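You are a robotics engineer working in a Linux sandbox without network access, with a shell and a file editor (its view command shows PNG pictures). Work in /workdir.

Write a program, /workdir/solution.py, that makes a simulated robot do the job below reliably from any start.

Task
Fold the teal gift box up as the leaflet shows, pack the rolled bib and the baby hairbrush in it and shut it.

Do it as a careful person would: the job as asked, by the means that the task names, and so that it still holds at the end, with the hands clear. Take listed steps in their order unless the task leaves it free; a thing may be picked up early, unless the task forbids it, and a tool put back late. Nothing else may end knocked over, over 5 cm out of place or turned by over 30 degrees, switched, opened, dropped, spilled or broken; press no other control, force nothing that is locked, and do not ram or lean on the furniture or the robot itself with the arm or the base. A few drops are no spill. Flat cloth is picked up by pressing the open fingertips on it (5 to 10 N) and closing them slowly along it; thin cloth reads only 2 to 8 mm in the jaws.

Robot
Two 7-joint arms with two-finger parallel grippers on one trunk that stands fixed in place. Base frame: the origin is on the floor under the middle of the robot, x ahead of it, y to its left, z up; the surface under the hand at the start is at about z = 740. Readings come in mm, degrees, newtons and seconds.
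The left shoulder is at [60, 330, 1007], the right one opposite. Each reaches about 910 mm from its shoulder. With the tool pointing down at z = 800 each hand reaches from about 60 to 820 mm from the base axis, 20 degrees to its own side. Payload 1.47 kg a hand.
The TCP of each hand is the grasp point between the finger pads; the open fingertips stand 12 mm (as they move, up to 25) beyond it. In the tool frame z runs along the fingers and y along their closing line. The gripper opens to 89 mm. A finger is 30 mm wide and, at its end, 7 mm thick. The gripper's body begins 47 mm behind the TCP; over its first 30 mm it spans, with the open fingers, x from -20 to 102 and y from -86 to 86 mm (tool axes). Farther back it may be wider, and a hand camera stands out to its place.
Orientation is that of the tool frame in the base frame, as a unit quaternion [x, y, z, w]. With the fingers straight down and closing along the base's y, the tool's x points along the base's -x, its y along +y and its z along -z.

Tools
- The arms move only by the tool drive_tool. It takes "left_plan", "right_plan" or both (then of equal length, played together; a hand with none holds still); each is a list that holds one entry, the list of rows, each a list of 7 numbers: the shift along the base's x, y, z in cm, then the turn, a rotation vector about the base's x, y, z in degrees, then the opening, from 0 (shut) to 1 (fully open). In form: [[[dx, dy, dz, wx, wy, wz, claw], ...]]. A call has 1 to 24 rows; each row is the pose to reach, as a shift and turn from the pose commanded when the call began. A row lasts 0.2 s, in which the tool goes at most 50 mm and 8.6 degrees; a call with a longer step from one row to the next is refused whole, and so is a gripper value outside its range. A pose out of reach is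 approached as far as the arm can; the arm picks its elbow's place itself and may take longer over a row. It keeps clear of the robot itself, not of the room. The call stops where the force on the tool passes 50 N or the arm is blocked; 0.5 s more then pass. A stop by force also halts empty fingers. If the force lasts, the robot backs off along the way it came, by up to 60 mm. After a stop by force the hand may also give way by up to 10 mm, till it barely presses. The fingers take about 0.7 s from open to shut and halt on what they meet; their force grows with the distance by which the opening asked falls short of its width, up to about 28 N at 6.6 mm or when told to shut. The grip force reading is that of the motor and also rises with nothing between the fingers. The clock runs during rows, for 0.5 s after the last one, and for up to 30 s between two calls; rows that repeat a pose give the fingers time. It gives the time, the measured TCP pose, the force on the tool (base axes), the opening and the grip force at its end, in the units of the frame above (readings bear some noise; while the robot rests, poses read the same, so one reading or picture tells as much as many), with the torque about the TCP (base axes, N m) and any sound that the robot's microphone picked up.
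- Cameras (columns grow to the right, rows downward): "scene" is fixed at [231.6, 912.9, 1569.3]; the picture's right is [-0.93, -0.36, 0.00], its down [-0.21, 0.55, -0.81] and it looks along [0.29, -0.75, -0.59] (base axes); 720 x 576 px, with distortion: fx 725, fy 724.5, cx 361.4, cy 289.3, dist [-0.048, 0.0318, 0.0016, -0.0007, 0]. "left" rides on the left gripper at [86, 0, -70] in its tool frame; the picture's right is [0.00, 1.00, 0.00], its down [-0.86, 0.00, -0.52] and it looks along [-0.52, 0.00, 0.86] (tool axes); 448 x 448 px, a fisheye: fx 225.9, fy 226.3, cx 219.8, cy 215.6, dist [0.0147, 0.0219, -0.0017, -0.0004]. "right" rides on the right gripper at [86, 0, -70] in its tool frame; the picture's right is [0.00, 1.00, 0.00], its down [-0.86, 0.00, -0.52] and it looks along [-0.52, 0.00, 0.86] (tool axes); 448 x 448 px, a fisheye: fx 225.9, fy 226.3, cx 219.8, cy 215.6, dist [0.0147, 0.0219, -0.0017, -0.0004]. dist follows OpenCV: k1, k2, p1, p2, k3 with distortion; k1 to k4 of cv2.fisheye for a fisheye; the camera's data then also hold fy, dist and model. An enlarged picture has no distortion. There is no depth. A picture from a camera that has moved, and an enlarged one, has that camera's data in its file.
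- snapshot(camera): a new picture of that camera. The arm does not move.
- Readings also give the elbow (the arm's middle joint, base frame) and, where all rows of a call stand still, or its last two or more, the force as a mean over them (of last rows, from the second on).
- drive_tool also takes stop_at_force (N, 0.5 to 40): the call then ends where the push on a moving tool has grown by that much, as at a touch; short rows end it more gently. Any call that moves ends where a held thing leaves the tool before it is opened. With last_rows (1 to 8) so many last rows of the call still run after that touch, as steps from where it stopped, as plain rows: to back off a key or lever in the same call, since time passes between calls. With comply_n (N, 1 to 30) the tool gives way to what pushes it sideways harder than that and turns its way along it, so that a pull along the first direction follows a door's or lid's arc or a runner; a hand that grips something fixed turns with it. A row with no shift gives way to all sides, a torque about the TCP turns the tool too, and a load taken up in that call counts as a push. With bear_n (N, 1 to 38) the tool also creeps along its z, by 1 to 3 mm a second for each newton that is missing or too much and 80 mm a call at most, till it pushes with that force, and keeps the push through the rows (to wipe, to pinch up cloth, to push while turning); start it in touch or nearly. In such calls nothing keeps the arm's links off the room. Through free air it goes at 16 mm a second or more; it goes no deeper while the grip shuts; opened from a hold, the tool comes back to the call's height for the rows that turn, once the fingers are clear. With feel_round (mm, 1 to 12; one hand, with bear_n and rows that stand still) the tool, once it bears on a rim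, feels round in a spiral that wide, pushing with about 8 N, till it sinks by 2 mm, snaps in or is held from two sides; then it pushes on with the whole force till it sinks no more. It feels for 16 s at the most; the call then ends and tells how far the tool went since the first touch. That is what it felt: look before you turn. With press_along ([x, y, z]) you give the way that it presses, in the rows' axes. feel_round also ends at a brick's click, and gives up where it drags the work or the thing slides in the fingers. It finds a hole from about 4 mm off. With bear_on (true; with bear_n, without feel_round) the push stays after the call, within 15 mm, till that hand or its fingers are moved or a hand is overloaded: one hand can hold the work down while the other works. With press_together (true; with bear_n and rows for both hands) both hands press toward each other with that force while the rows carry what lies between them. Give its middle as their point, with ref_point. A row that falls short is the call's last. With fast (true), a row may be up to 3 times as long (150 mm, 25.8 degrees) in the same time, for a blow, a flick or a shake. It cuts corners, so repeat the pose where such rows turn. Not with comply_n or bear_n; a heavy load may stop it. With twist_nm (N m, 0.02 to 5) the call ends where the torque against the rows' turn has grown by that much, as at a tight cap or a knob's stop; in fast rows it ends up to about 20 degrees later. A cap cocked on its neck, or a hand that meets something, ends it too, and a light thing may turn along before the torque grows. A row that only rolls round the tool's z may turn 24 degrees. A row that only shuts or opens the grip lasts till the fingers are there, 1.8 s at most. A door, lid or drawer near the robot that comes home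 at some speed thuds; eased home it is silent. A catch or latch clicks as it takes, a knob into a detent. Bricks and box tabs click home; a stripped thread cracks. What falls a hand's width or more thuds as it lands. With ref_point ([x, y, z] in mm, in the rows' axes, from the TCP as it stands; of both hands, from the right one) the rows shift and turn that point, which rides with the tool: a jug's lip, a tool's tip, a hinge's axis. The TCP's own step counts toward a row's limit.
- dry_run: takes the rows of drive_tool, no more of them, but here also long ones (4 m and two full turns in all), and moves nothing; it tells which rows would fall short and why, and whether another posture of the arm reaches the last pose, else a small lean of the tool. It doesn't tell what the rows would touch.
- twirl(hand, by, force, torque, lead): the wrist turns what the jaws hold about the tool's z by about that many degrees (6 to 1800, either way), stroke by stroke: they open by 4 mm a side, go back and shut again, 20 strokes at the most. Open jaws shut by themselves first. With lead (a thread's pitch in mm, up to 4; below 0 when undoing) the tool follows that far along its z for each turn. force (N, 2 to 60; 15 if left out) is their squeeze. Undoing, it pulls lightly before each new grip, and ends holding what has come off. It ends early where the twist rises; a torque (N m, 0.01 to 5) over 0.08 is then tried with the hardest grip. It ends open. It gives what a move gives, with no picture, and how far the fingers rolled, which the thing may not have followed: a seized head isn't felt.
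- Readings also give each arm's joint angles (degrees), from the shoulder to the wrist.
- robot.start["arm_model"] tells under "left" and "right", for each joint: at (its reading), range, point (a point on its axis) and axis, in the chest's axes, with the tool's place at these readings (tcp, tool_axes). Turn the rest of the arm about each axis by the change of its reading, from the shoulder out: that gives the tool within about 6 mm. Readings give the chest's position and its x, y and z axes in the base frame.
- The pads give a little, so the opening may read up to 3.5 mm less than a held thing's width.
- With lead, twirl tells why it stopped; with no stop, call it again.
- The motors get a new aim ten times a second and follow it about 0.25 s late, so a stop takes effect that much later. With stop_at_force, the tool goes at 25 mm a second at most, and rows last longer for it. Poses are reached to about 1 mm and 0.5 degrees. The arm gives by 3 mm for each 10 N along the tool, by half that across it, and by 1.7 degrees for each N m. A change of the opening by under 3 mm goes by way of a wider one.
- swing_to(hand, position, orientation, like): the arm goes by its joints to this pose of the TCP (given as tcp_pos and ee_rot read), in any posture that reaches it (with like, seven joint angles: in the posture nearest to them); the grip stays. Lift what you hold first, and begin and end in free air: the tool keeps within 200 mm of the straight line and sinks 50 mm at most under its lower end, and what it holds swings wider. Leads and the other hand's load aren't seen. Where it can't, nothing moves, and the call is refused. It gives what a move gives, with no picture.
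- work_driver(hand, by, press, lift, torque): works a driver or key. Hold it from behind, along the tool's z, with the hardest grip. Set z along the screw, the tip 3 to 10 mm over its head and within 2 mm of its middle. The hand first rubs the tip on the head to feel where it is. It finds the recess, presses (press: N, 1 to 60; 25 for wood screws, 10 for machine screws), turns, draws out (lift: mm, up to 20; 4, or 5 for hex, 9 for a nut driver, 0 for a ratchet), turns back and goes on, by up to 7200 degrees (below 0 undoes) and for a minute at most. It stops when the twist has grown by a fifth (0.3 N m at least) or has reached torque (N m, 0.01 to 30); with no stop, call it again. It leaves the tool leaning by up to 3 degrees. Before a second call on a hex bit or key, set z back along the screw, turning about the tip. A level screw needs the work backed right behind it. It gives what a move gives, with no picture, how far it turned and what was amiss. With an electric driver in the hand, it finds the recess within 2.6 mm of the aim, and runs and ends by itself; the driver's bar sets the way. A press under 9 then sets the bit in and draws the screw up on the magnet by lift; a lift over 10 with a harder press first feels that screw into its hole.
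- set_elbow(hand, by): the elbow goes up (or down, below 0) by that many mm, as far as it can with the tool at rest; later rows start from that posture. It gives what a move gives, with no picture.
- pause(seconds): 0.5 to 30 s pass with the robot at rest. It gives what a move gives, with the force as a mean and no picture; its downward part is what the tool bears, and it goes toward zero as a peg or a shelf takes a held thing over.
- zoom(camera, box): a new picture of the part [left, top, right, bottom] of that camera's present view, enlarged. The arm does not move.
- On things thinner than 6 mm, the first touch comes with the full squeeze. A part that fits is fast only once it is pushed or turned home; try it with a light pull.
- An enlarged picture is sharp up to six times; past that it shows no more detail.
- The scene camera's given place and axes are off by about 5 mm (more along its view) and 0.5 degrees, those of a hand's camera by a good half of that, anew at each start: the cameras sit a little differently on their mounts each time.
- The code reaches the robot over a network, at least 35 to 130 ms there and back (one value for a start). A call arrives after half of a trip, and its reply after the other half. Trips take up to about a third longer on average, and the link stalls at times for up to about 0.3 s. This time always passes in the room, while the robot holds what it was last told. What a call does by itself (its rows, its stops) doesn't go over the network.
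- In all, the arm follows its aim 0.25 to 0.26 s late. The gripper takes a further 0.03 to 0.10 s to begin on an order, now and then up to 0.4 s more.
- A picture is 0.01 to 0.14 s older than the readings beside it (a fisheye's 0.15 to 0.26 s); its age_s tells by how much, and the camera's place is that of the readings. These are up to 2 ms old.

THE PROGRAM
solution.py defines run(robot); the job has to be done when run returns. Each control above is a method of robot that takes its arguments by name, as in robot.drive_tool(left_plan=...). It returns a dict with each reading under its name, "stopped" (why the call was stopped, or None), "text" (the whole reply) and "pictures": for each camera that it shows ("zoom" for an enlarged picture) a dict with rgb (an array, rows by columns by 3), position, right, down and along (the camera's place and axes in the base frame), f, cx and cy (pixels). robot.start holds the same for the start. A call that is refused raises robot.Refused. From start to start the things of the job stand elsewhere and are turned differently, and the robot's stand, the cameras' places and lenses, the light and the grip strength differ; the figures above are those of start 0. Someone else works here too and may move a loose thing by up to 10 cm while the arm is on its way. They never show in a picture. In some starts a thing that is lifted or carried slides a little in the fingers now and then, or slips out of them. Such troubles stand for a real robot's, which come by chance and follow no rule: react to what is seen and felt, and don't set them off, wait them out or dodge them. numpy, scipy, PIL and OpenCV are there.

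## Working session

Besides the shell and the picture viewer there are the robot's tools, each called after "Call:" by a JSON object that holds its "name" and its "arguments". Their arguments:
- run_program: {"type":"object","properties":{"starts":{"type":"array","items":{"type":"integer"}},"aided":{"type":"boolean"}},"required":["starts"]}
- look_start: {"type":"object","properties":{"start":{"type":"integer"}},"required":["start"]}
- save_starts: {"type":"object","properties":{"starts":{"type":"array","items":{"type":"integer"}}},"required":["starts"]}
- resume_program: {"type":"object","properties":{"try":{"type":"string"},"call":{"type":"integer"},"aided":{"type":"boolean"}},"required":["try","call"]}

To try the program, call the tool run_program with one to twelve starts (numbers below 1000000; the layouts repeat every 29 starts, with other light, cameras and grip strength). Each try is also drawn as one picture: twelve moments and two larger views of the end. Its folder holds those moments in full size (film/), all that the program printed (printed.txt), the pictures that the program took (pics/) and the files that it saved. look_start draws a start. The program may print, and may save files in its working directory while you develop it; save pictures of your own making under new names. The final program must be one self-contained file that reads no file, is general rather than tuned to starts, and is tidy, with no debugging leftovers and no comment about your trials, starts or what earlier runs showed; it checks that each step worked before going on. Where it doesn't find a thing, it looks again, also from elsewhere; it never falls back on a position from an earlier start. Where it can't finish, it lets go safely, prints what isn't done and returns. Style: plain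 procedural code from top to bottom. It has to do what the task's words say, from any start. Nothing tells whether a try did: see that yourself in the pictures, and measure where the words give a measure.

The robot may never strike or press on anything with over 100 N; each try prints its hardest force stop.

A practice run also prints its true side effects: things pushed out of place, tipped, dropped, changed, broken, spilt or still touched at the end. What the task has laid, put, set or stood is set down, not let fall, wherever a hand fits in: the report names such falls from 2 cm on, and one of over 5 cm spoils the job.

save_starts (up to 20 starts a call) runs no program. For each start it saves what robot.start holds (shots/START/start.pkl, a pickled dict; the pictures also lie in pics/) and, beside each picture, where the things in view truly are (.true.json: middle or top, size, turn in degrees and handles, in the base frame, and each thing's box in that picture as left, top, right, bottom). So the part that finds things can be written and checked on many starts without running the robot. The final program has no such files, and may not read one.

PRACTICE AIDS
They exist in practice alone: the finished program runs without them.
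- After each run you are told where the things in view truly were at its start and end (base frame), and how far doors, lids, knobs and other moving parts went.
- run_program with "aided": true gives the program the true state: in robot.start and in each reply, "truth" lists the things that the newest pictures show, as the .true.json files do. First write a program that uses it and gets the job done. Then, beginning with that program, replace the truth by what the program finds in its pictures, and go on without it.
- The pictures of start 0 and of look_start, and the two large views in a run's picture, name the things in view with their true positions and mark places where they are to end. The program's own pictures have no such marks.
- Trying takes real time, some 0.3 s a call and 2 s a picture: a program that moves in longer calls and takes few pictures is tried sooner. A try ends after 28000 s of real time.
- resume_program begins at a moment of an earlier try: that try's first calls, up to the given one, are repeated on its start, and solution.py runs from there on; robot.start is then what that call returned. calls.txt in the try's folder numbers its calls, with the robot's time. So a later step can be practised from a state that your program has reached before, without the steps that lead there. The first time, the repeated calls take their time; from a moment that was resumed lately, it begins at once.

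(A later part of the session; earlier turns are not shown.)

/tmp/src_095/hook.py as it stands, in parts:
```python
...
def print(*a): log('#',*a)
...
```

```bash
cd /workdir; sed -n 1,100p src/p2.py | sed -n 84,100p; sed -n 100,176p src/p2.py
```

```text
    u, v = (np.sign(f(a)) * abs(f(a)) ** squareness for f in (cos, sin))
    return np.column_stack([x + half_length * u, half_width * v, z + 0 * a])


# What the pictures show at points on and round each thing: (points, colour, weight).
# Their x is the long axis; the brush's points toward its head.
LOOKS = {
    "bib": [(grid([-58, -48, -38, -30, 30, 38, 48, 58], [-15, 0, 15], [17]), "yellow", 2),
            (grid(spread(16, 8), [-16, 16], [17]), "wood", .5),
            (rim(76, 33, 12, squareness=.3), "plain", 1.5)],
    "brush": [(grid(np.arange(-65, -6, 4), [-5, 0, 5], [10]), "wood", 2),
              (rim(34, 18.5, 7, x=31), "wood", .5),
              (rim(33, 17, 7, x=31), "head", .5),
              (np.r_[grid(31 + spread(25, 5), spread(6, 6), [25]), grid(31 + spread(12, 4), [-12, 12], [25])],
               "tufts", 1.3),
              (np.r_[grid(np.arange(-72, -12, 5), [-14, 14], [8]), grid([-72], spread(8, 2), [8])], "plain", 1),
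              (np.r_[grid(np.arange(-80, -12, 5), [-28, 28], [5]), rim(55, 42, 5, x=31)[np.r_[0:12, 24:36]]],
              (np.r_[grid(np.arange(-80, -12, 5), [-28, 28], [5]), rim(55, 42, 5, x=31)[np.r_[0:12, 24:36]]],
               "bare", 2.2)]}
# The same for a thing that has fallen and may have any side up: its outline as it faces the camera.
FALLEN_LOOKS = {
    "bib": [(grid([-56, -48, -38, -30, 30, 38, 48, 56], [-9, 0, 9]), "yellow", 2),
            (grid(spread(16, 8), [-9, 9]), "wood", .5),
            (rim(78, 33, 0, squareness=.3), "plain", 1.5)],
    "brush": [(grid(np.arange(-68, -6, 4), [-3, 0, 3]), "wood", 2),
              (np.r_[grid(33 + spread(33, 3), spread(6, 3)), grid(33 + spread(15, 3), [-16, -12, 12, 16])],
               "head", 2),
              (grid(np.arange(-72, -6, 5), [-15, 15]), "plain", 1),
              (grid([-76, -73, 75, 79], spread(6, 2)), "plain", .8),
              (np.r_[grid(np.arange(-62, -16, 3), [-15, 15]), rim(52, 42, 0, x=31)[np.r_[0:12, 24:36], :2]],
               "bare", 1)]}
# The slopes and heights at which it may rest.
FLAT = (0, 0)
RESTS = [FLAT, (0, 27), (0, 54)] + [(sign * slope, 0) for slope in (13, 23, 31, 40, 50) for sign in (1, -1)]


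# ---------------------------------------------------------------- pictures

def ramp(value, low, high):
    return np.clip((value - low) / (high - low), 0, 1)


def camera(view, mount=None):
    """The camera's place and its axes as rows, corrected for how it sits on its mount."""
    mount = S.mounts[view.hand] if mount is None else mount
    return (view.eye + mount[:3] @ view.axes,
            Rotation.from_rotvec(mount[3:], degrees=True).as_matrix() @ view.axes)


def bent(angle, k):
    square = angle * angle
    return angle * (1 + square * (k[0] + square * (k[1] + square * (k[2] + square * k[3]))))


def pixel_rays(view, pixels):
    """Unit rays of pixels (column, row), in the camera's axes."""
    flat = (pixels - view.centre) / view.focal
    radius = np.linalg.norm(flat, axis=-1, keepdims=True) + 1e-9
    angle = radius.copy()
    for _ in range(8):
        angle *= radius / bent(angle, view.dist)
    return np.concatenate([flat / radius * np.sin(angle), np.cos(angle)], -1)


def read_at(view, image, points):
    """The image's values where points of the base frame are seen; 0 outside the picture."""
    eye, axes = camera(view)
    p = ((points - eye) @ axes.T).astype(np.float32).reshape(-1, points.shape[-2], 3)
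    radius = np.hypot(p[..., 0], p[..., 1]) + 1e-6
    scale = bent(np.minimum(np.arctan2(radius, p[..., 2]), 1.5), view.dist) / radius
    u, v = ((p[..., i] * scale * view.focal[i] + view.centre[i]).astype(np.float32) for i in (0, 1))
    return cv2.remap(image, u, v, cv2.INTER_LINEAR)


def clear_pixels(view, rays, other_arm):
    """The pixels that neither the lens's rim, the own gripper's body nor the other arm covers."""
    clear = rays[..., 2] > cos(63)
    clear[int(.76 * len(clear)):] = False
    for centre, radius in other_arm:
        toward = view.axes @ (centre - view.eye)
        clear &= rays @ toward < np.sqrt(max(0, toward @ toward - radius ** 2))
    return clear


def arm_balls(hand, readings):
    """Balls that cover an arm from the gripper's body to the elbow."""
    tcp, elbow = vec(*readings[hand + "_tcp_pos"]), vec(*readings[hand + "_elbow"])
    x, _, z = Rotation.from_quat(readings[hand + "_ee_rot"]).as_matrix().T
    wrist = tcp - z * (WRIST - 25)
    return ([(tcp - z * back, 55) for back in range(80, WRIST, 30)] + [(tcp - z * 85 + x * 70, 42)]
            + [(wrist + (elbow - wrist) * t, 62) for t in np.linspace(0, 1, 10)])


def make_view(hand, picture, readings):
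```

```bash
cd /workdir; cp solution.py tmp/solution_096.py; python3 - <<'E'
import random
random.seed(20261223)
used={45,119,212,303,425,517,644,752,862,986,1161,2235,2933,4355,5894,9027,12190,15468,18572,22547,26115,35803,58047,87107,130522,196904,289996,435026,644466,870035}
r=list(range(29)); random.shuffle(r)
s=[29*random.randrange(3,34000)+x for x in r]
s.append(29*random.randrange(3,34000)+23)
assert not set(s)&used
for i in range(0,30,10): print(s[i:i+10],[x%29 for x in s[i:i+10]])
E
```

```text
[651498, 141411, 337961, 479756, 803807, 585443, 979742, 41674, 184220, 935674] [13, 7, 24, 9, 14, 20, 6, 1, 12, 18]
[144743, 890484, 5293, 59121, 872389, 403912, 682454, 798436, 561202, 484595] [4, 10, 15, 19, 11, 0, 26, 8, 23, 5]
[198269, 118400, 40893, 575387, 165679, 226924, 240687, 838726, 753992, 902271] [25, 22, 3, 27, 2, 28, 16, 17, 21, 23]
```

Call:
{"name": "run_program", "arguments": {"starts": [651498,141411,337961,479756,803807,585443,979742,41674,184220,935674]}}

```text
start 651498: the program ran to its end; ended at 659 s after 367 calls; force stops 0; side effects: none; picture: runs/096_start651498/film.png
truly, at the start (base frame, mm): teal gift box middle [569.0, -77.0, 741.0], turned -17.0 degrees; rolled bib middle [581.0, 314.0, 753.0], turned 176.0 degrees; teal gift box inside top [570.0, -75.0, 743.0], turned -17.0 degrees; baby hairbrush middle [574.0, -344.0, 752.0], turned -14.0 degrees; teal gift box left lid wing middle [521.0, 152.0, 741.0], turned to 0.0 degrees (shut 90.0, open 0.0); teal gift box left back ear middle [481.0, 57.0, 741.0], turned to 0.0 degrees (shut 90.0, open 0.0); teal gift box inner wall middle [522.0, -232.0, 741.0], turned to -0.0 degrees (shut 90.0, open 0.0); teal gift box wall top middle [531.0,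 -204.0, 741.0], turned to -0.0 degrees (shut 90.0, open 0.0); teal gift box front wall middle [540.0, -176.0, 741.0], turned to -0.0 degrees (shut 90.0, open 0.0); teal gift box lid middle [627.0, 116.0, 741.0], turned to 0.0 degrees (shut 90.0, open 0.0); teal gift box left side middle [451.0, -41.0, 741.0], turned to 0.0 degrees (shut 90.0, open 0.0); teal gift box left front ear middle [422.0, -139.0, 741.0], turned to -0.0 degrees (shut 90.0, open 0.0); teal gift box back wall middle [599.0, 22.0, 741.0], turned to -0.0 degrees (shut 90.0, open 0.0); thumb nut middle [475.0, -510.0, 748.0], turned 90.0 degrees; teal gift box lid flap middle [654.0, 205.0, 741.0], turned to 0.0 degrees (shut 90.0, open 0.0); teal gift box right front ear middle [657.0, -210.0, 741.0], turned to -0.0 degrees (shut 90.0, open 0.0)
truly, at the end (base frame, mm): teal gift box wall top middle [562.0, -148.0, 795.0], turned to 89.9 degrees (shut 90.0, open 0.0); teal gift box lid middle [569.0, -68.0, 794.0], turned to 92.5 degrees (shut 90.0, open 0.0); teal gift box lid flap middle [563.0, -140.0, 771.0], turned to 86.5 degrees (shut 90.0, open 0.0); teal gift box inner wall middle [562.0, -144.0, 768.0], turned to 90.2 degrees (shut 90.0, open 0.0); teal gift box front wall middle [562.0, -151.0, 768.0], turned to 89.5 degrees (shut 90.0, open 0.0); teal gift box left lid wing middle [477.0, -63.0, 774.0], turned to 89.8 degrees (shut 90.0, open 0.0); teal gift box left side middle [472.0, -66.0, 768.0], turned to 89.4 degrees (shut 90.0, open 0.0); teal gift box back wall middle [575.0, 3.0, 768.0], turned to 87.9 degrees (shut 90.0, open 0.0); teal gift box right side middle [665.0, -83.0, 768.0], turned to 89.4 degrees (shut 90.0, open 0.0); leaflet middle [878.0, -114.0, 873.0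], turned -107.0 degrees
truly, parts that move: teal gift box left lid wing turns from 90 (shut) to 0 (open) degrees: 0 at the start, 0 to 157.7 on the way, 89.8 at the end; teal gift box left back ear turns from 90 (shut) to 0 (open) degrees: 0 at the start, -22.2 to 163.4 on the way, 92.2 at the end; teal gift box inner wall turns from 90 (shut) to 0 (open) degrees: -0 at the start, -0 to 107.4 on the way, 90.2 at the end; teal gift box wall top turns from 90 (shut) to 0 (open) degrees: -0 at the start, -0.1 to 153.1 on the way, 89.9 at the end; teal gift box front wall turns from 90 (shut) to 0 (open) degrees: -0 at the start, -0 to 90.5 on the way, 89.5 at the end; teal gift box lid turns from 90 (shut) to 0 (open) degrees: 0 at the start, -0.7 to 92.5 on the way, 92.5 at the end; teal gift box left side turns from 90 (shut) to 0 (open) degrees: 0 at the start, 0 to 144.3 on the way, 89.4 at the end; teal gift box left front ear turns from 90 (shut) to 0 (open) degrees: -0 at the start, -22.3 to 141.8 on the way, 89.6 at the end
The box is folded, packed and shut.

start 141411: the program ran to its end; ended at 575 s after 317 calls; force stops 0; side effects: none; picture: runs/096_start141411/film.png
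truly, at the start (base frame, mm): teal gift box middle [470.0, -46.0, 741.0], turned -22.0 degrees; rolled bib middle [552.0, 326.0, 753.0], turned 173.0 degrees; teal gift box inside top [470.0, -44.0, 743.0], turned -22.0 degrees; baby hairbrush middle [686.0, -206.0, 752.0], turned -120.0 degrees; teal gift box left lid wing middle [442.0, 186.0, 741.0], turned to 0.0 degrees (shut 90.0, open 0.0); thumb nut middle [425.0, -584.0, 748.0], turned 90.0 degrees; thumb nut middle [425.0, -646.0, 748.0], turned 90.0 degrees; teal gift box left back ear middle [394.0, 95.0, 741.0], turned to 0.0 degrees (shut 90.0, open 0.0); thumb nut middle [425.0, -522.0, 748.0], turned 90.0 degrees; teal gift box lid middle [545.0, 141.0, 741.0], turned to 0.0 degrees (shut 90.0, open 0.0); teal gift box back wall middle [508.0, 50.0, 741.0], turned to -0.0 degrees (shut 90.0, open 0.0); thumb nut middle [425.0, -460.0, 748.0], turned 90.0 degrees; teal gift box lid flap middle [580.0, 227.0, 741.0], turned to 0.0 degrees (shut 90.0, open 0.0); teal gift box left side middle [356.0, 0.0, 741.0], turned to 0.0 degrees (shut 90.0, open 0.0); plain roller middle [580.0, -588.0, 760.0], turned -90.0 degrees; brake roller middle [580.0, -648.0, 760.0], turned -90.0 degrees
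truly, at the end (base frame, mm): teal gift box middle [495.0, -60.0, 741.0], turned -3.0 degrees; rolled bib middle [552.0, 326.0, 753.0], turned 173.0 degrees; teal gift box inside top [495.0, -58.0, 743.0], turned -3.0 degrees; baby hairbrush middle [702.0, -120.0, 752.0], turned -122.0 degrees; teal gift box inner wall middle [490.0, -145.0, 796.0], turned to 84.0 degrees (shut 90.0, open 0.0); teal gift box wall top middle [488.0, -170.0, 787.0], turned to 31.1 degrees (shut 90.0, open 0.0); teal gift box front wall middle [489.0, -153.0, 762.0], turned to 51.5 degrees (shut 90.0, open 0.0); teal gift box right front ear middle [560.0, -140.0, 770.0], turned to 83.6 degrees (shut 90.0, open 0.0); teal gift box left back ear middle [429.0, 23.0, 770.0], turned to 79.9 degrees (shut 90.0, open 0.0); teal gift box left front ear middle [421.0, -132.0, 770.0], turned to 83.6 degrees (shut 90.0, open 0.0); teal gift box right back ear middle [569.0, 14.0, 770.0], turned to 80.2 degrees (shut 90.0, open 0.0); teal gift box back wall middle [501.0, 43.0, 742.0], turned to 0.0 degrees (shut 90.0, open 0.0); teal gift box lid middle [506.0, 141.0, 742.0], turned to -0.0 degrees (shut 90.0, open 0.0); teal gift box right side middle [593.0, -66.0, 768.0], turned to 85.2 degrees (shut 90.0, open 0.0); teal gift box left side middle [396.0, -54.0, 768.0], turned to 85.2 degrees (shut 90.0, open 0.0); teal gift box left lid wing middle [395.0, 151.0, 742.0], turned to 0.0 degrees (shut 90.0, open 0.0)
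truly, parts that move: teal gift box left lid wing turns from 90 (shut) to 0 (open) degrees: 0 at the start, 0 to 0.1 on the way, 0 at the end; teal gift box left back ear turns from 90 (shut) to 0 (open) degrees: 0 at the start, -11.9 to 141.9 on the way, 79.9 at the end; teal gift box lid turns from 90 (shut) to 0 (open) degrees: 0 at the start, -0.3 to 0 on the way, -0 at the end; teal gift box back wall turns from 90 (shut) to 0 (open) degrees: -0 at the start, -0 to 0.7 on the way, 0 at the end; teal gift box lid flap turns from 90 (shut) to 0 (open) degrees: 0 at the start, 0 to 0 on the way, 0 at the end; teal gift box left side turns from 90 (shut) to 0 (open) degrees: 0 at the start, 0 to 140.4 on the way, 85.2 at the end; teal gift box inner wall turns from 90 (shut) to 0 (open) degrees: -0 at the start, -0 to 146.3 on the way, 84 at the end; teal gift box wall top turns from 90 (shut) to 0 (open) degrees: -0 at the start, -0.1 to 59 on the way, 31.1 at the end
Could not fold the front wall up and lock it: the tabs did not click into their slots
Could not fold the front wall up and lock it: the tabs did not click into their slots
Could not fold the front wall up and lock it: the tabs did not click into their slots
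Could not fold the front wall up and lock it: the tabs did not click into their slots
Could not fold the front wall up and lock it: the tabs did not click into their slots
Could not fold the front wall up and lock it: the tabs did not click into their slots
Not done: fold the front wall up and lock it; fold the back wall up; fold the lid's flap; fold the lid's far wing; fold the lid's near wing; set the box level; turn the lid out of the way; pack the bib; pack the hairbrush; turn the box back; shut the lid

start 337961: the program ran to its end; ended at 670 s after 365 calls; force stops 0; side effects: none; picture: runs/096_start337961/film.png
truly, at the start (base frame, mm): teal gift box middle [585.0, 66.0, 741.0], turned 175.0 degrees; rolled bib middle [810.0, 318.0, 753.0], turned -159.0 degrees; teal gift box inside top [585.0, 64.0, 743.0], turned 175.0 degrees; baby hairbrush middle [634.0, -402.0, 752.0], turned -105.0 degrees; teal gift box right lid wing middle [454.0, -127.0, 741.0], turned to 0.0 degrees (shut 90.0, open 0.0); teal gift box lid middle [566.0, -135.0, 741.0], turned to 0.0 degrees (shut 90.0, open 0.0); teal gift box right back ear middle [453.0, -25.0, 741.0], turned to 0.0 degrees (shut 90.0, open 0.0); teal gift box lid flap middle [558.0, -228.0, 741.0], turned to 0.0 degrees (shut 90.0, open 0.0); teal gift box back wall middle [575.0, -37.0, 741.0], turned to -0.0 degrees (shut 90.0, open 0.0); teal gift box left lid wing middle [678.0, -148.0, 741.0], turned to 0.0 degrees (shut 90.0, open 0.0); teal gift box right side middle [462.0, 77.0, 741.0], turned to 0.0 degrees (shut 90.0, open 0.0); teal gift box left back ear middle [698.0, -48.0, 741.0], turned to 0.0 degrees (shut 90.0, open 0.0); teal gift box left side middle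 [708.0, 54.0, 741.0], turned to 0.0 degrees (shut 90.0, open 0.0); teal gift box right front ear middle [472.0, 179.0, 741.0], turned to -0.0 degrees (shut 90.0, open 0.0); teal gift box front wall middle [595.0, 169.0, 741.0], turned to -0.0 degrees (shut 90.0, open 0.0); teal gift box wall top middle [597.0, 198.0, 741.0], turned to -0.0 degrees (shut 90.0, open 0.0)
truly, at the end (base frame, mm): teal gift box wall top middle [570.0, 145.0, 795.0], turned to 89.2 degrees (shut 90.0, open 0.0); teal gift box lid middle [565.0, 65.0, 794.0], turned to 92.0 degrees (shut 90.0, open 0.0); teal gift box lid flap middle [570.0, 137.0, 772.0], turned to 86.6 degrees (shut 90.0, open 0.0); teal gift box inner wall middle [570.0, 141.0, 769.0], turned to 91.3 degrees (shut 90.0, open 0.0); teal gift box front wall middle [570.0, 148.0, 768.0], turned to 89.5 degrees (shut 90.0, open 0.0); teal gift box right lid wing middle [474.0, 73.0, 774.0], turned to 89.4 degrees (shut 90.0, open 0.0); teal gift box right side middle [469.0, 77.0, 768.0], turned to 89.3 degrees (shut 90.0, open 0.0); teal gift box left side middle [663.0, 66.0, 768.0], turned to 89.3 degrees (shut 90.0, open 0.0); teal gift box back wall middle [561.0, -6.0, 768.0], turned to 88.2 degrees (shut 90.0, open 0.0); leaflet middle [957.0, -21.0, 873.0], turned -91.0 degrees
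truly, parts that move: teal gift box right lid wing turns from 90 (shut) to 0 (open) degrees: 0 at the start, 0 to 159.2 on the way, 89.4 at the end; teal gift box lid turns from 90 (shut) to 0 (open) degrees: 0 at the start, -0.6 to 92 on the way, 92 at the end; teal gift box right back ear turns from 90 (shut) to 0 (open) degrees: 0 at the start, -14.6 to 162.9 on the way, 92.1 at the end; teal gift box lid flap turns from 90 (shut) to 0 (open) degrees: 0 at the start, -0.1 to 109.5 on the way, 86.6 at the end; teal gift box back wall turns from 90 (shut) to 0 (open) degrees: -0 at the start, -0 to 90.6 on the way, 88.2 at the end; teal gift box left lid wing turns from 90 (shut) to 0 (open) degrees: 0 at the start, 0 to 163.5 on the way, 93 at the end; teal gift box right side turns from 90 (shut) to 0 (open) degrees: 0 at the start, 0 to 141.7 on the way, 89.3 at the end; teal gift box left back ear turns from 90 (shut) to 0 (open) degrees: 0 at the start, -14.2 to 163.7 on the way, 92.4 at the end
The box is folded, packed and shut.

start 479756: the program ran to its end; ended at 678 s after 368 calls; force stops 0; side effects: none; picture: runs/096_start479756/film.png
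truly, at the start (base frame, mm): teal gift box middle [488.0, 12.0, 741.0], turned -31.0 degrees; rolled bib middle [486.0, 377.0, 753.0], turned 50.0 degrees; teal gift box inside top [489.0, 14.0, 743.0], turned -31.0 degrees; baby hairbrush middle [561.0, -344.0, 752.0], turned 84.0 degrees; teal gift box inner wall middle [404.0, -127.0, 741.0], turned to -0.0 degrees (shut 90.0, open 0.0); teal gift box wall top middle [419.0, -101.0, 741.0], turned to -0.0 degrees (shut 90.0, open 0.0); teal gift box front wall middle [434.0, -76.0, 741.0], turned to -0.0 degrees (shut 90.0, open 0.0); teal gift box right front ear middle [540.0, -139.0, 741.0], turned to -0.0 degrees (shut 90.0, open 0.0); teal gift box left front ear middle [330.0, -12.0, 741.0], turned to -0.0 degrees (shut 90.0, open 0.0); teal gift box right side middle [593.0, -51.0, 741.0], turned to 0.0 degrees (shut 90.0, open 0.0); teal gift box left back ear middle [436.0, 164.0, 741.0], turned to 0.0 degrees (shut 90.0, open 0.0); teal gift box left lid wing middle [498.0, 245.0, 741.0], turned to 0.0 degrees (shut 90.0, open 0.0); teal gift box left side middle [383.0, 76.0, 741.0], turned to 0.0 degrees (shut 90.0, open 0.0); teal gift box back wall middle [541.0, 101.0, 741.0], turned to -0.0 degrees (shut 90.0, open 0.0); teal gift box right back ear middle [646.0, 36.0, 741.0], turned to 0.0 degrees (shut 90.0, open 0.0); teal gift box lid middle [592.0, 185.0, 741.0], turned to 0.0 degrees (shut 90.0, open 0.0)
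truly, at the end (base frame, mm): teal gift box middle [499.0, -29.0, 741.0], turned -7.0 degrees; teal gift box wall top middle [490.0, -102.0, 795.0], turned to 88.0 degrees (shut 90.0, open 0.0); teal gift box lid middle [500.0, -22.0, 794.0], turned to 92.8 degrees (shut 90.0, open 0.0); teal gift box lid flap middle [491.0, -94.0, 771.0], turned to 86.3 degrees (shut 90.0, open 0.0); teal gift box inner wall middle [491.0, -98.0, 769.0], turned to 91.8 degrees (shut 90.0, open 0.0); teal gift box front wall middle [490.0, -105.0, 768.0], turned to 89.5 degrees (shut 90.0, open 0.0); teal gift box right side middle [595.0, -40.0, 768.0], turned to 89.4 degrees (shut 90.0, open 0.0); teal gift box left lid wing middle [408.0, -14.0, 773.0], turned to 90.3 degrees (shut 90.0, open 0.0); teal gift box back wall middle [508.0, 48.0, 768.0], turned to 87.7 degrees (shut 90.0, open 0.0); teal gift box left side middle [403.0, -18.0, 768.0], turned to 89.4 degrees (shut 90.0, open 0.0); leaflet middle [847.0, -4.0, 873.0], turned -94.0 degrees
truly, parts that move: teal gift box inner wall turns from 90 (shut) to 0 (open) degrees: -0 at the start, -0 to 108.2 on the way, 91.8 at the end; teal gift box wall top turns from 90 (shut) to 0 (open) degrees: -0 at the start, -0.1 to 152.9 on the way, 88 at the end; teal gift box front wall turns from 90 (shut) to 0 (open) degrees: -0 at the start, -0 to 90.5 on the way, 89.5 at the end; teal gift box right front ear turns from 90 (shut) to 0 (open) degrees: -0 at the start, -13.4 to 143 on the way, 89.6 at the end; teal gift box left front ear turns from 90 (shut) to 0 (open) degrees: -0 at the start, -14.7 to 142.7 on the way, 89.6 at the end; teal gift box right side turns from 90 (shut) to 0 (open) degrees: 0 at the start,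 0 to 141.1 on the way, 89.4 at the end; teal gift box left back ear turns from 90 (shut) to 0 (open) degrees: 0 at the start, -14.7 to 162.9 on the way, 90.5 at the end; teal gift box left lid wing turns from 90 (shut) to 0 (open) degrees: 0 at the start, 0 to 159.2 on the way, 90.3 at the end
The box is folded, packed and shut.

start 803807: the program ran to its end; ended at 699 s after 384 calls; force stops 0; side effects: none; picture: runs/096_start803807/film.png
truly, at the start (base frame, mm): teal gift box middle [543.0, -194.0, 741.0], turned 4.0 degrees; rolled bib middle [587.0, 212.0, 753.0], turned 160.0 degrees; teal gift box inside top [543.0, -192.0, 743.0], turned 4.0 degrees; baby hairbrush middle [697.0, -508.0, 752.0], turned -55.0 degrees; teal gift box left lid wing middle [418.0, 3.0, 741.0], turned to 0.0 degrees (shut 90.0, open 0.0); teal gift box lid middle [530.0, 7.0, 741.0], turned to 0.0 degrees (shut 90.0, open 0.0); teal gift box lid flap middle [524.0, 101.0, 741.0], turned to 0.0 degrees (shut 90.0, open 0.0); teal gift box left back ear middle [413.0, -99.0, 741.0], turned to 0.0 degrees (shut 90.0, open 0.0); teal gift box back wall middle [536.0, -90.0, 741.0], turned to -0.0 degrees (shut 90.0, open 0.0); teal gift box left front ear middle [427.0, -304.0, 741.0], turned to -0.0 degrees (shut 90.0, open 0.0); teal gift box right lid wing middle [642.0, 18.0, 741.0], turned to 0.0 degrees (shut 90.0, open 0.0); teal gift box inner wall middle [553.0, -356.0, 741.0], turned to -0.0 degrees (shut 90.0, open 0.0); teal gift box wall top middle [551.0, -326.0, 741.0], turned to -0.0 degrees (shut 90.0, open 0.0); teal gift box front wall middle [549.0, -297.0, 741.0], turned to -0.0 degrees (shut 90.0, open 0.0); teal gift box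 right back ear middle [659.0, -83.0, 741.0], turned to 0.0 degrees (shut 90.0, open 0.0); teal gift box left side middle [420.0, -201.0, 741.0], turned to 0.0 degrees (shut 90.0, open 0.0)
truly, at the end (base frame, mm): teal gift box wall top middle [552.0, -256.0, 795.0], turned to 88.7 degrees (shut 90.0, open 0.0); teal gift box lid middle [551.0, -176.0, 795.0], turned to 91.8 degrees (shut 90.0, open 0.0); teal gift box lid flap middle [552.0, -248.0, 773.0], turned to 86.9 degrees (shut 90.0, open 0.0); teal gift box inner wall middle [552.0, -252.0, 769.0], turned to 91.5 degrees (shut 90.0, open 0.0); teal gift box front wall middle [552.0, -259.0, 768.0], turned to 89.5 degrees (shut 90.0, open 0.0); teal gift box left lid wing middle [459.0, -180.0, 774.0], turned to 89.7 degrees (shut 90.0, open 0.0); teal gift box left side middle [455.0, -183.0, 768.0], turned to 89.2 degrees (shut 90.0, open 0.0); teal gift box right side middle [648.0, -181.0, 768.0], turned to 89.2 degrees (shut 90.0, open 0.0); teal gift box back wall middle [551.0, -105.0, 768.0], turned to 88.1 degrees (shut 90.0, open 0.0); leaflet middle [922.0, -175.0, 873.0], turned -82.0 degrees
truly, parts that move: teal gift box left lid wing turns from 90 (shut) to 0 (open) degrees: 0 at the start, 0 to 163 on the way, 89.7 at the end; teal gift box lid turns from 90 (shut) to 0 (open) degrees: 0 at the start, -0.8 to 91.8 on the way, 91.8 at the end; teal gift box lid flap turns from 90 (shut) to 0 (open) degrees: 0 at the start, -0.1 to 107.7 on the way, 86.9 at the end; teal gift box left back ear turns from 90 (shut) to 0 (open) degrees: 0 at the start, -20.1 to 161.7 on the way, 92.3 at the end; teal gift box back wall turns from 90 (shut) to 0 (open) degrees: -0 at the start, -0 to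 90.6 on the way, 88.1 at the end; teal gift box left front ear turns from 90 (shut) to 0 (open) degrees: -0 at the start, -20.1 to 143.5 on the way, 89.6 at the end; teal gift box right lid wing turns from 90 (shut) to 0 (open) degrees: 0 at the start, 0 to 161.7 on the way, 92.4 at the end; teal gift box inner wall turns from 90 (shut) to 0 (open) degrees: -0 at the start, -0 to 109.5 on the way, 91.5 at the end
Could not pack the bib: a hand was stopped in row 3 (left hand): the held thing left the tool; the commanded pose is now the measured one
The box is folded, packed and shut.

start 585443: the program ran to its end; ended at 717 s after 393 calls; force stops 0; side effects: none; picture: runs/096_start585443/film.png
truly, at the start (base frame, mm): teal gift box middle [616.0, 114.0, 741.0], turned 166.0 degrees; rolled bib middle [632.0, 422.0, 753.0], turned 106.0 degrees; teal gift box inside top [616.0, 113.0, 743.0], turned 166.0 degrees; baby hairbrush middle [633.0, -307.0, 752.0], turned -141.0 degrees; teal gift box right front ear middle [521.0, 243.0, 741.0], turned to -0.0 degrees (shut 90.0, open 0.0); teal gift box right side middle [497.0, 143.0, 741.0], turned to 0.0 degrees (shut 90.0, open 0.0); teal gift box front wall middle [641.0, 215.0, 741.0], turned to -0.0 degrees (shut 90.0, open 0.0); teal gift box wall top middle [648.0, 244.0, 741.0], turned to -0.0 degrees (shut 90.0, open 0.0); teal gift box inner wall middle [655.0, 272.0, 741.0], turned to -0.0 degrees (shut 90.0, open 0.0); thumb nut middle [525.0, -534.0, 748.0], turned 90.0 degrees; thumb nut middle [525.0, -596.0, 748.0], turned 90.0 degrees; teal gift box right back ear middle [473.0, 44.0, 741.0], turned to 0.0 degrees (shut 90.0, open 0.0); thumb nut middle [525.0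, -472.0, 748.0], turned 90.0 degrees; thumb nut middle [525.0, -410.0, 748.0], turned 90.0 degrees; teal gift box back wall middle [592.0, 14.0, 741.0], turned to -0.0 degrees (shut 90.0, open 0.0); teal gift box left front ear middle [760.0, 185.0, 741.0], turned to -0.0 degrees (shut 90.0, open 0.0)
truly, at the end (base frame, mm): teal gift box wall top middle [576.0, 185.0, 795.0], turned to 88.3 degrees (shut 90.0, open 0.0); teal gift box lid middle [572.0, 105.0, 794.0], turned to 91.9 degrees (shut 90.0, open 0.0); teal gift box lid flap middle [575.0, 177.0, 772.0], turned to 87.0 degrees (shut 90.0, open 0.0); teal gift box inner wall middle [576.0, 182.0, 769.0], turned to 91.7 degrees (shut 90.0, open 0.0); teal gift box front wall middle [576.0, 188.0, 768.0], turned to 89.5 degrees (shut 90.0, open 0.0); teal gift box right lid wing middle [480.0, 113.0, 774.0], turned to 90.1 degrees (shut 90.0, open 0.0); teal gift box right side middle [475.0, 117.0, 768.0], turned to 89.3 degrees (shut 90.0, open 0.0); teal gift box back wall middle [568.0, 34.0, 768.0], turned to 88.1 degrees (shut 90.0, open 0.0); teal gift box left side middle [669.0, 107.0, 768.0], turned to 89.3 degrees (shut 90.0, open 0.0); thumb nut middle [525.0, -410.0, 748.0], turned 90.0 degrees; plain roller middle [680.0, -418.0, 760.0], turned -90.0 degrees
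truly, parts that move: teal gift box right front ear turns from 90 (shut) to 0 (open) degrees: -0 at the start, -17.3 to 141.1 on the way, 89.6 at the end; teal gift box right side turns from 90 (shut) to 0 (open) degrees: 0 at the start, 0 to 142.5 on the way, 89.3 at the end; teal gift box front wall turns from 90 (shut) to 0 (open) degrees: -0 at the start, -0 to 90.5 on the way, 89.5 at the end; teal gift box wall top turns from 90 (shut) to 0 (open) degrees: -0 at the start, -0.1 to 155.3 on the way, 88.3 at the end; teal gift box inner wall turns from 90 (shut) to 0 (open) degrees: -0 at the start, -0 to 109 on the way, 91.7 at the end; teal gift box right back ear turns from 90 (shut) to 0 (open) degrees: 0 at the start, -17.3 to 168.5 on the way, 93.8 at the end; teal gift box back wall turns from 90 (shut) to 0 (open) degrees: -0 at the start, -0.2 to 90.6 on the way, 88.1 at the end; teal gift box left front ear turns from 90 (shut) to 0 (open) degrees: -0 at the start, -10.3 to 144 on the way, 89.6 at the end
Could not pack the hairbrush: a hand was stopped in row 13 (right hand): the held thing left the tool; the commanded pose is now the measured one
The box is folded, packed and shut.

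start 979742: the program ran to its end; ended at 748 s after 411 calls; force stops 0; side effects: none; picture: runs/096_start979742/film.png
truly, at the start (base frame, mm): teal gift box middle [615.0, -50.0, 741.0], turned 25.0 degrees; rolled bib middle [620.0, 327.0, 753.0], turned -6.0 degrees; teal gift box inside top [614.0, -49.0, 743.0], turned 25.0 degrees; baby hairbrush middle [542.0, -436.0, 752.0], turned 175.0 degrees; teal gift box left lid wing middle [426.0, 87.0, 741.0], turned to 0.0 degrees (shut 90.0, open 0.0); teal gift box lid flap middle [488.0, 216.0, 741.0], turned to 0.0 degrees (shut 90.0, open 0.0); teal gift box lid middle [528.0, 132.0, 741.0], turned to 0.0 degrees (shut 90.0, open 0.0); teal gift box left front ear middle [548.0, -195.0, 741.0], turned to -0.0 degrees (shut 90.0, open 0.0); teal gift box left back ear middle [460.0, -10.0, 741.0], turned to 0.0 degrees (shut 90.0, open 0.0); teal gift box back wall middle [570.0, 43.0, 741.0], turned to -0.0 degrees (shut 90.0, open 0.0); teal gift box right lid wing middle [628.0, 183.0, 741.0], turned to 0.0 degrees (shut 90.0, open 0.0); teal gift box inner wall middle [684.0, -197.0, 741.0], turned to -0.0 degrees (shut 90.0, open 0.0); teal gift box wall top middle [672.0, -170.0, 741.0], turned to -0.0 degrees (shut 90.0, open 0.0); teal gift box left side middle [503.0, -103.0, 741.0], turned to 0.0 degrees (shut 90.0, open 0.0); teal gift box front wall middle [659.0, -143.0, 741.0], turned to -0.0 degrees (shut 90.0, open 0.0); thumb nut middle [475.0, -560.0, 748.0], turned 90.0 degrees
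truly, at the end (base frame, mm): teal gift box wall top middle [577.0, -131.0, 795.0], turned to 88.5 degrees (shut 90.0, open 0.0); teal gift box lid middle [576.0, -51.0, 794.0], turned to 92.0 degrees (shut 90.0, open 0.0); teal gift box lid flap middle [577.0, -123.0, 772.0], turned to 87.4 degrees (shut 90.0, open 0.0); teal gift box inner wall middle [577.0, -128.0, 769.0], turned to 91.2 degrees (shut 90.0, open 0.0); teal gift box front wall middle [577.0, -135.0, 768.0], turned to 89.5 degrees (shut 90.0, open 0.0); teal gift box left side middle [479.0, -59.0, 768.0], turned to 89.3 degrees (shut 90.0, open 0.0); teal gift box back wall middle [575.0, 20.0, 768.0], turned to 88.3 degrees (shut 90.0, open 0.0); teal gift box right side middle [673.0, -56.0, 768.0], turned to 89.3 degrees (shut 90.0, open 0.0); leaflet middle [909.0, 41.0, 873.0], turned -92.0 degrees
truly, parts that move: teal gift box left lid wing turns from 90 (shut) to 0 (open) degrees: 0 at the start, 0 to 164.1 on the way, 90.1 at the end; teal gift box lid flap turns from 90 (shut) to 0 (open) degrees: 0 at the start, -0.1 to 109.5 on the way, 87.4 at the end; teal gift box lid turns from 90 (shut) to 0 (open) degrees: 0 at the start, -0.8 to 92 on the way, 92 at the end; teal gift box left front ear turns from 90 (shut) to 0 (open) degrees: -0 at the start, -14.3 to 143.4 on the way, 89.6 at the end; teal gift box left back ear turns from 90 (shut) to 0 (open) degrees: 0 at the start, -14.3 to 159.4 on the way, 91.8 at the end; teal gift box back wall turns from 90 (shut) to 0 (open) degrees: -0 at the start, -0.1 to 90.5 on the way, 88.3 at the end; teal gift box right lid wing turns from 90 (shut) to 0 (open) degrees: 0 at the start, 0 to 161.7 on the way, 92.7 at the end; teal gift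 box inner wall turns from 90 (shut) to 0 (open) degrees: -0 at the start, -0 to 108.4 on the way, 91.2 at the end
Could not pack the hairbrush: a finger met something beside the brush
The box is folded, packed and shut.

start 41674: the program ran to its end; ended at 698 s after 395 calls; force stops 0; side effects: none; picture: runs/096_start41674/film.png
truly, at the start (base frame, mm): teal gift box middle [597.0, -26.0, 741.0], turned 25.0 degrees; rolled bib middle [760.0, 328.0, 753.0], turned -4.0 degrees; teal gift box inside top [597.0, -24.0, 743.0], turned 25.0 degrees; baby hairbrush middle [623.0, -350.0, 752.0], turned -131.0 degrees; teal gift box left front ear middle [529.0, -171.0, 741.0], turned to -0.0 degrees (shut 90.0, open 0.0); teal gift box left side middle [485.0, -78.0, 741.0], turned to 0.0 degrees (shut 90.0, open 0.0); teal gift box left back ear middle [443.0, 15.0, 741.0], turned to 0.0 degrees (shut 90.0, open 0.0); teal gift box front wall middle [641.0, -120.0, 741.0], turned to -0.0 degrees (shut 90.0, open 0.0); teal gift box wall top middle [653.0, -147.0, 741.0], turned to -0.0 degrees (shut 90.0, open 0.0); thumb nut middle [475.0, -460.0, 748.0], turned 90.0 degrees; teal gift box inner wall middle [666.0, -174.0, 741.0], turned to -0.0 degrees (shut 90.0, open 0.0)
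truly, at the end (base frame, mm): teal gift box middle [567.0, -30.0, 741.0], turned 1.0 degrees; teal gift box wall top middle [568.0, -103.0, 795.0], turned to 87.9 degrees (shut 90.0, open 0.0); teal gift box lid middle [567.0, -23.0, 794.0], turned to 92.3 degrees (shut 90.0, open 0.0); teal gift box lid flap middle [568.0, -95.0, 772.0], turned to 86.5 degrees (shut 90.0, open 0.0); teal gift box inner wall middle [568.0, -100.0, 769.0], turned to 92.2 degrees (shut 90.0, open 0.0); teal gift box front wall middle [568.0, -106.0, 768.0], turned to 89.5 degrees (shut 90.0, open 0.0); teal gift box left lid wing middle [475.0, -27.0, 774.0], turned to 89.5 degrees (shut 90.0, open 0.0); teal gift box left side middle [470.0, -31.0, 768.0], turned to 89.3 degrees (shut 90.0, open 0.0); teal gift box back wall middle [566.0, 48.0, 768.0], turned to 87.9 degrees (shut 90.0, open 0.0); teal gift box right side middle [664.0, -28.0, 768.0], turned to 89.3 degrees (shut 90.0, open 0.0); teal gift box left back ear middle [498.0, 43.0, 768.0], turned to 90.1 degrees (shut 90.0, open 0.0); leaflet middle [926.0, 32.0, 873.0], turned -79.0 degrees
truly, parts that move: teal gift box left front ear turns from 90 (shut) to 0 (open) degrees: -0 at the start, -13.9 to 145.3 on the way, 89.6 at the end; teal gift box left side turns from 90 (shut) to 0 (open) degrees: 0 at the start, 0 to 141.4 on the way, 89.3 at the end; teal gift box left back ear turns from 90 (shut) to 0 (open) degrees: 0 at the start, -13.9 to 160.1 on the way, 90.1 at the end; teal gift box front wall turns from 90 (shut) to 0 (open) degrees: -0 at the start, -0 to 90.5 on the way, 89.5 at the end; teal gift box wall top turns from 90 (shut) to 0 (open) degrees: -0 at the start, -0.2 to 155.8 on the way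, 87.9 at the end; teal gift box inner wall turns from 90 (shut) to 0 (open) degrees: -0 at the start, -0 to 108 on the way, 92.2 at the end; teal gift box lid flap turns from 90 (shut) to 0 (open) degrees: 0 at the start, -0.1 to 109.4 on the way, 86.5 at the end; teal gift box lid turns from 90 (shut) to 0 (open) degrees: 0 at the start, -0.6 to 92.3 on the way, 92.3 at the end
The box is folded, packed and shut.

start 184220: the program ran to its end; ended at 698 s after 382 calls; force stops 1, the hardest at 56 N; side effects: none; picture: runs/096_start184220/film.png
truly, at the start (base frame, mm): teal gift box middle [503.0, -10.0, 741.0], turned 37.0 degrees; rolled bib middle [467.0, 364.0, 753.0], turned 4.0 degrees; teal gift box inside top [502.0, -9.0, 743.0], turned 37.0 degrees; baby hairbrush middle [622.0, -309.0, 752.0], turned -151.0 degrees; teal gift box right lid wing middle [469.0, 221.0, 741.0], turned to 0.0 degrees (shut 90.0, open 0.0); thumb nut middle [425.0, -596.0, 748.0], turned 90.0 degrees; teal gift box right back ear middle [539.0, 146.0, 741.0], turned to 0.0 degrees (shut 90.0, open 0.0); teal gift box lid middle [381.0, 150.0, 741.0], turned to -0.0 degrees (shut 90.0, open 0.0); teal gift box lid flap middle [325.0, 225.0, 741.0], turned to 0.0 degrees (shut 90.0, open 0.0); brake roller middle [580.0, -598.0, 760.0], turned -90.0 degrees; thumb nut middle [425.0, -534.0, 748.0], turned 90.0 degrees; guide rail middle [446.0, -830.0, 748.0], turned -90.0 degrees; teal gift box back wall middle [440.0, 72.0, 741.0], turned to -0.0 degrees (shut 90.0, open 0.0); guide rail middle [388.0, -830.0, 748.0], turned -90.0 degrees; plain roller middle [580.0, -538.0, 760.0], turned -90.0 degrees; teal gift box right side middle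 [601.0, 64.0, 741.0], turned to 0.0 degrees (shut 90.0, open 0.0)
truly, at the end (base frame, mm): teal gift box wall top middle [540.0, -93.0, 795.0], turned to 87.4 degrees (shut 90.0, open 0.0); teal gift box lid middle [528.0, -14.0, 794.0], turned to 92.2 degrees (shut 90.0, open 0.0); teal gift box lid flap middle [539.0, -85.0, 772.0], turned to 87.0 degrees (shut 90.0, open 0.0); teal gift box inner wall middle [540.0, -89.0, 769.0], turned to 92.4 degrees (shut 90.0, open 0.0); teal gift box front wall middle [541.0, -96.0, 768.0], turned to 89.5 degrees (shut 90.0, open 0.0); teal gift box left side middle [433.0, -35.0, 768.0], turned to 89.3 degrees (shut 90.0, open 0.0); teal gift box back wall middle [517.0, 56.0, 768.0], turned to 87.9 degrees (shut 90.0, open 0.0); teal gift box right side middle [625.0, -6.0, 768.0], turned to 89.3 degrees (shut 90.0, open 0.0); leaflet middle [808.0, 99.0, 873.0], turned -84.0 degrees; plain roller middle [580.0, -418.0, 760.0], turned -90.0 degrees; thumb nut middle [425.0, -410.0, 748.0], turned 90.0 degrees
truly, parts that move: teal gift box right lid wing turns from 90 (shut) to 0 (open) degrees: 0 at the start, 0 to 164.1 on the way, 93.6 at the end; teal gift box right back ear turns from 90 (shut) to 0 (open) degrees: 0 at the start, -14.1 to 165.7 on the way, 92 at the end; teal gift box lid turns from 90 (shut) to 0 (open) degrees: -0 at the start, -0.3 to 92.2 on the way, 92.2 at the end; teal gift box lid flap turns from 90 (shut) to 0 (open) degrees: 0 at the start, 0 to 110.5 on the way, 87 at the end; teal gift box back wall turns from 90 (shut) to 0 (open) degrees: -0 at the start, -0.1 to 90.6 on the way, 87.9 at the end; teal gift box right side turns from 90 (shut) to 0 (open) degrees: 0 at the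 start, 0 to 141.5 on the way, 89.3 at the end; teal gift box left front ear turns from 90 (shut) to 0 (open) degrees: -0 at the start, -19 to 144.5 on the way, 89.6 at the end; teal gift box left side turns from 90 (shut) to 0 (open) degrees: 0 at the start, 0 to 143.1 on the way, 89.3 at the end
Could not fold the lid's near wing: a hand was stopped in row 6 (left hand): the force on the tool passed its limit at 56 N (the readings are from after the stop); the commanded pose is now the measured one
The box is folded, packed and shut.

start 935674: the program ran to its end; ended at 674 s after 377 calls; force stops 0; side effects: none; picture: runs/096_start935674/film.png
truly, at the start (base frame, mm): teal gift box middle [621.0, -75.0, 741.0], turned 5.0 degrees; rolled bib middle [475.0, 382.0, 753.0], turned -32.0 degrees; teal gift box inside top [621.0, -73.0, 743.0], turned 5.0 degrees; baby hairbrush middle [640.0, -387.0, 752.0], turned 22.0 degrees; teal gift box left lid wing middle [492.0, 120.0, 741.0], turned to 0.0 degrees (shut 90.0, open 0.0); teal gift box left back ear middle [490.0, 17.0, 741.0], turned to 0.0 degrees (shut 90.0, open 0.0); teal gift box left front ear middle [507.0, -187.0, 741.0], turned to -0.0 degrees (shut 90.0, open 0.0); teal gift box left side middle [498.0, -85.0, 741.0], turned to 0.0 degrees (shut 90.0, open 0.0); teal gift box lid middle [604.0, 126.0, 741.0], turned to 0.0 degrees (shut 90.0, open 0.0); teal gift box back wall middle [612.0, 28.0, 741.0], turned to -0.0 degrees (shut 90.0, open 0.0); teal gift box front wall middle [629.0, -178.0, 741.0], turned to -0.0 degrees (shut 90.0, open 0.0); teal gift box wall top middle [632.0, -207.0, 741.0], turned to -0.0 degrees (shut 90.0, open 0.0); teal gift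 box inner wall middle [634.0, -237.0, 741.0], turned to -0.0 degrees (shut 90.0, open 0.0); teal gift box lid flap middle [596.0, 219.0, 741.0], turned to 0.0 degrees (shut 90.0, open 0.0); thumb nut middle [475.0, -460.0, 748.0], turned 90.0 degrees
truly, at the end (base frame, mm): teal gift box wall top middle [582.0, -150.0, 795.0], turned to 88.6 degrees (shut 90.0, open 0.0); teal gift box lid middle [580.0, -70.0, 794.0], turned to 92.5 degrees (shut 90.0, open 0.0); teal gift box lid flap middle [581.0, -143.0, 771.0], turned to 86.6 degrees (shut 90.0, open 0.0); teal gift box inner wall middle [581.0, -147.0, 769.0], turned to 91.2 degrees (shut 90.0, open 0.0); teal gift box front wall middle [582.0, -154.0, 768.0], turned to 89.5 degrees (shut 90.0, open 0.0); teal gift box left lid wing middle [488.0, -75.0, 774.0], turned to 89.9 degrees (shut 90.0, open 0.0); teal gift box left side middle [483.0, -79.0, 768.0], turned to 89.3 degrees (shut 90.0, open 0.0); teal gift box back wall middle [578.0, 1.0, 768.0], turned to 87.9 degrees (shut 90.0, open 0.0); teal gift box right side middle [677.0, -75.0, 768.0], turned to 89.3 degrees (shut 90.0, open 0.0); leaflet middle [885.0, 22.0, 873.0], turned -86.0 degrees; plain roller middle [630.0, -468.0, 760.0], turned -90.0 degrees; thumb nut middle [475.0, -460.0, 748.0], turned 90.0 degrees
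truly, parts that move: teal gift box left lid wing turns from 90 (shut) to 0 (open) degrees: 0 at the start, 0 to 159.7 on the way, 89.9 at the end; teal gift box left back ear turns from 90 (shut) to 0 (open) degrees: 0 at the start, -17.1 to 163.1 on the way, 91.5 at the end; teal gift box left front ear turns from 90 (shut) to 0 (open) degrees: -0 at the start, -17.1 to 142.9 on the way, 89.6 at the end; teal gift box left side turns from 90 (shut) to 0 (open) degrees: 0 at the start, 0 to 142.4 on the way, 89.3 at the end; teal gift box lid turns from 90 (shut) to 0 (open) degrees: 0 at the start, -0.5 to 92.5 on the way, 92.5 at the end; teal gift box back wall turns from 90 (shut) to 0 (open) degrees: -0 at the start, -0.3 to 90.5 on the way, 87.9 at the end; teal gift box front wall turns from 90 (shut) to 0 (open) degrees: -0 at the start, -0 to 90.5 on the way, 89.5 at the end; teal gift box wall top turns from 90 (shut) to 0 (open) degrees: -0 at the start, -0.1 to 154.9 on the way, 88.6 at the end
The box is folded, packed and shut.
```

```bash
cd /workdir; cmp solution.py tmp/solution_096.py && echo same; ls runs/096_start141411 runs/096_start141411/film; ls runs/096_start141411/pics | wc -l
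```

```text
same
runs/096_start141411:
calls.txt
film
film.png
pics
printed.txt
solution.py

runs/096_start141411/film:
00_0s.png
01_29s.png
02_53s.png
03_81s.png
04_111s.png
05_144s.png
06_182s.png
07_229s.png
08_288s.png
09_380s.png
10_471s.png
11_575s.png
92
```

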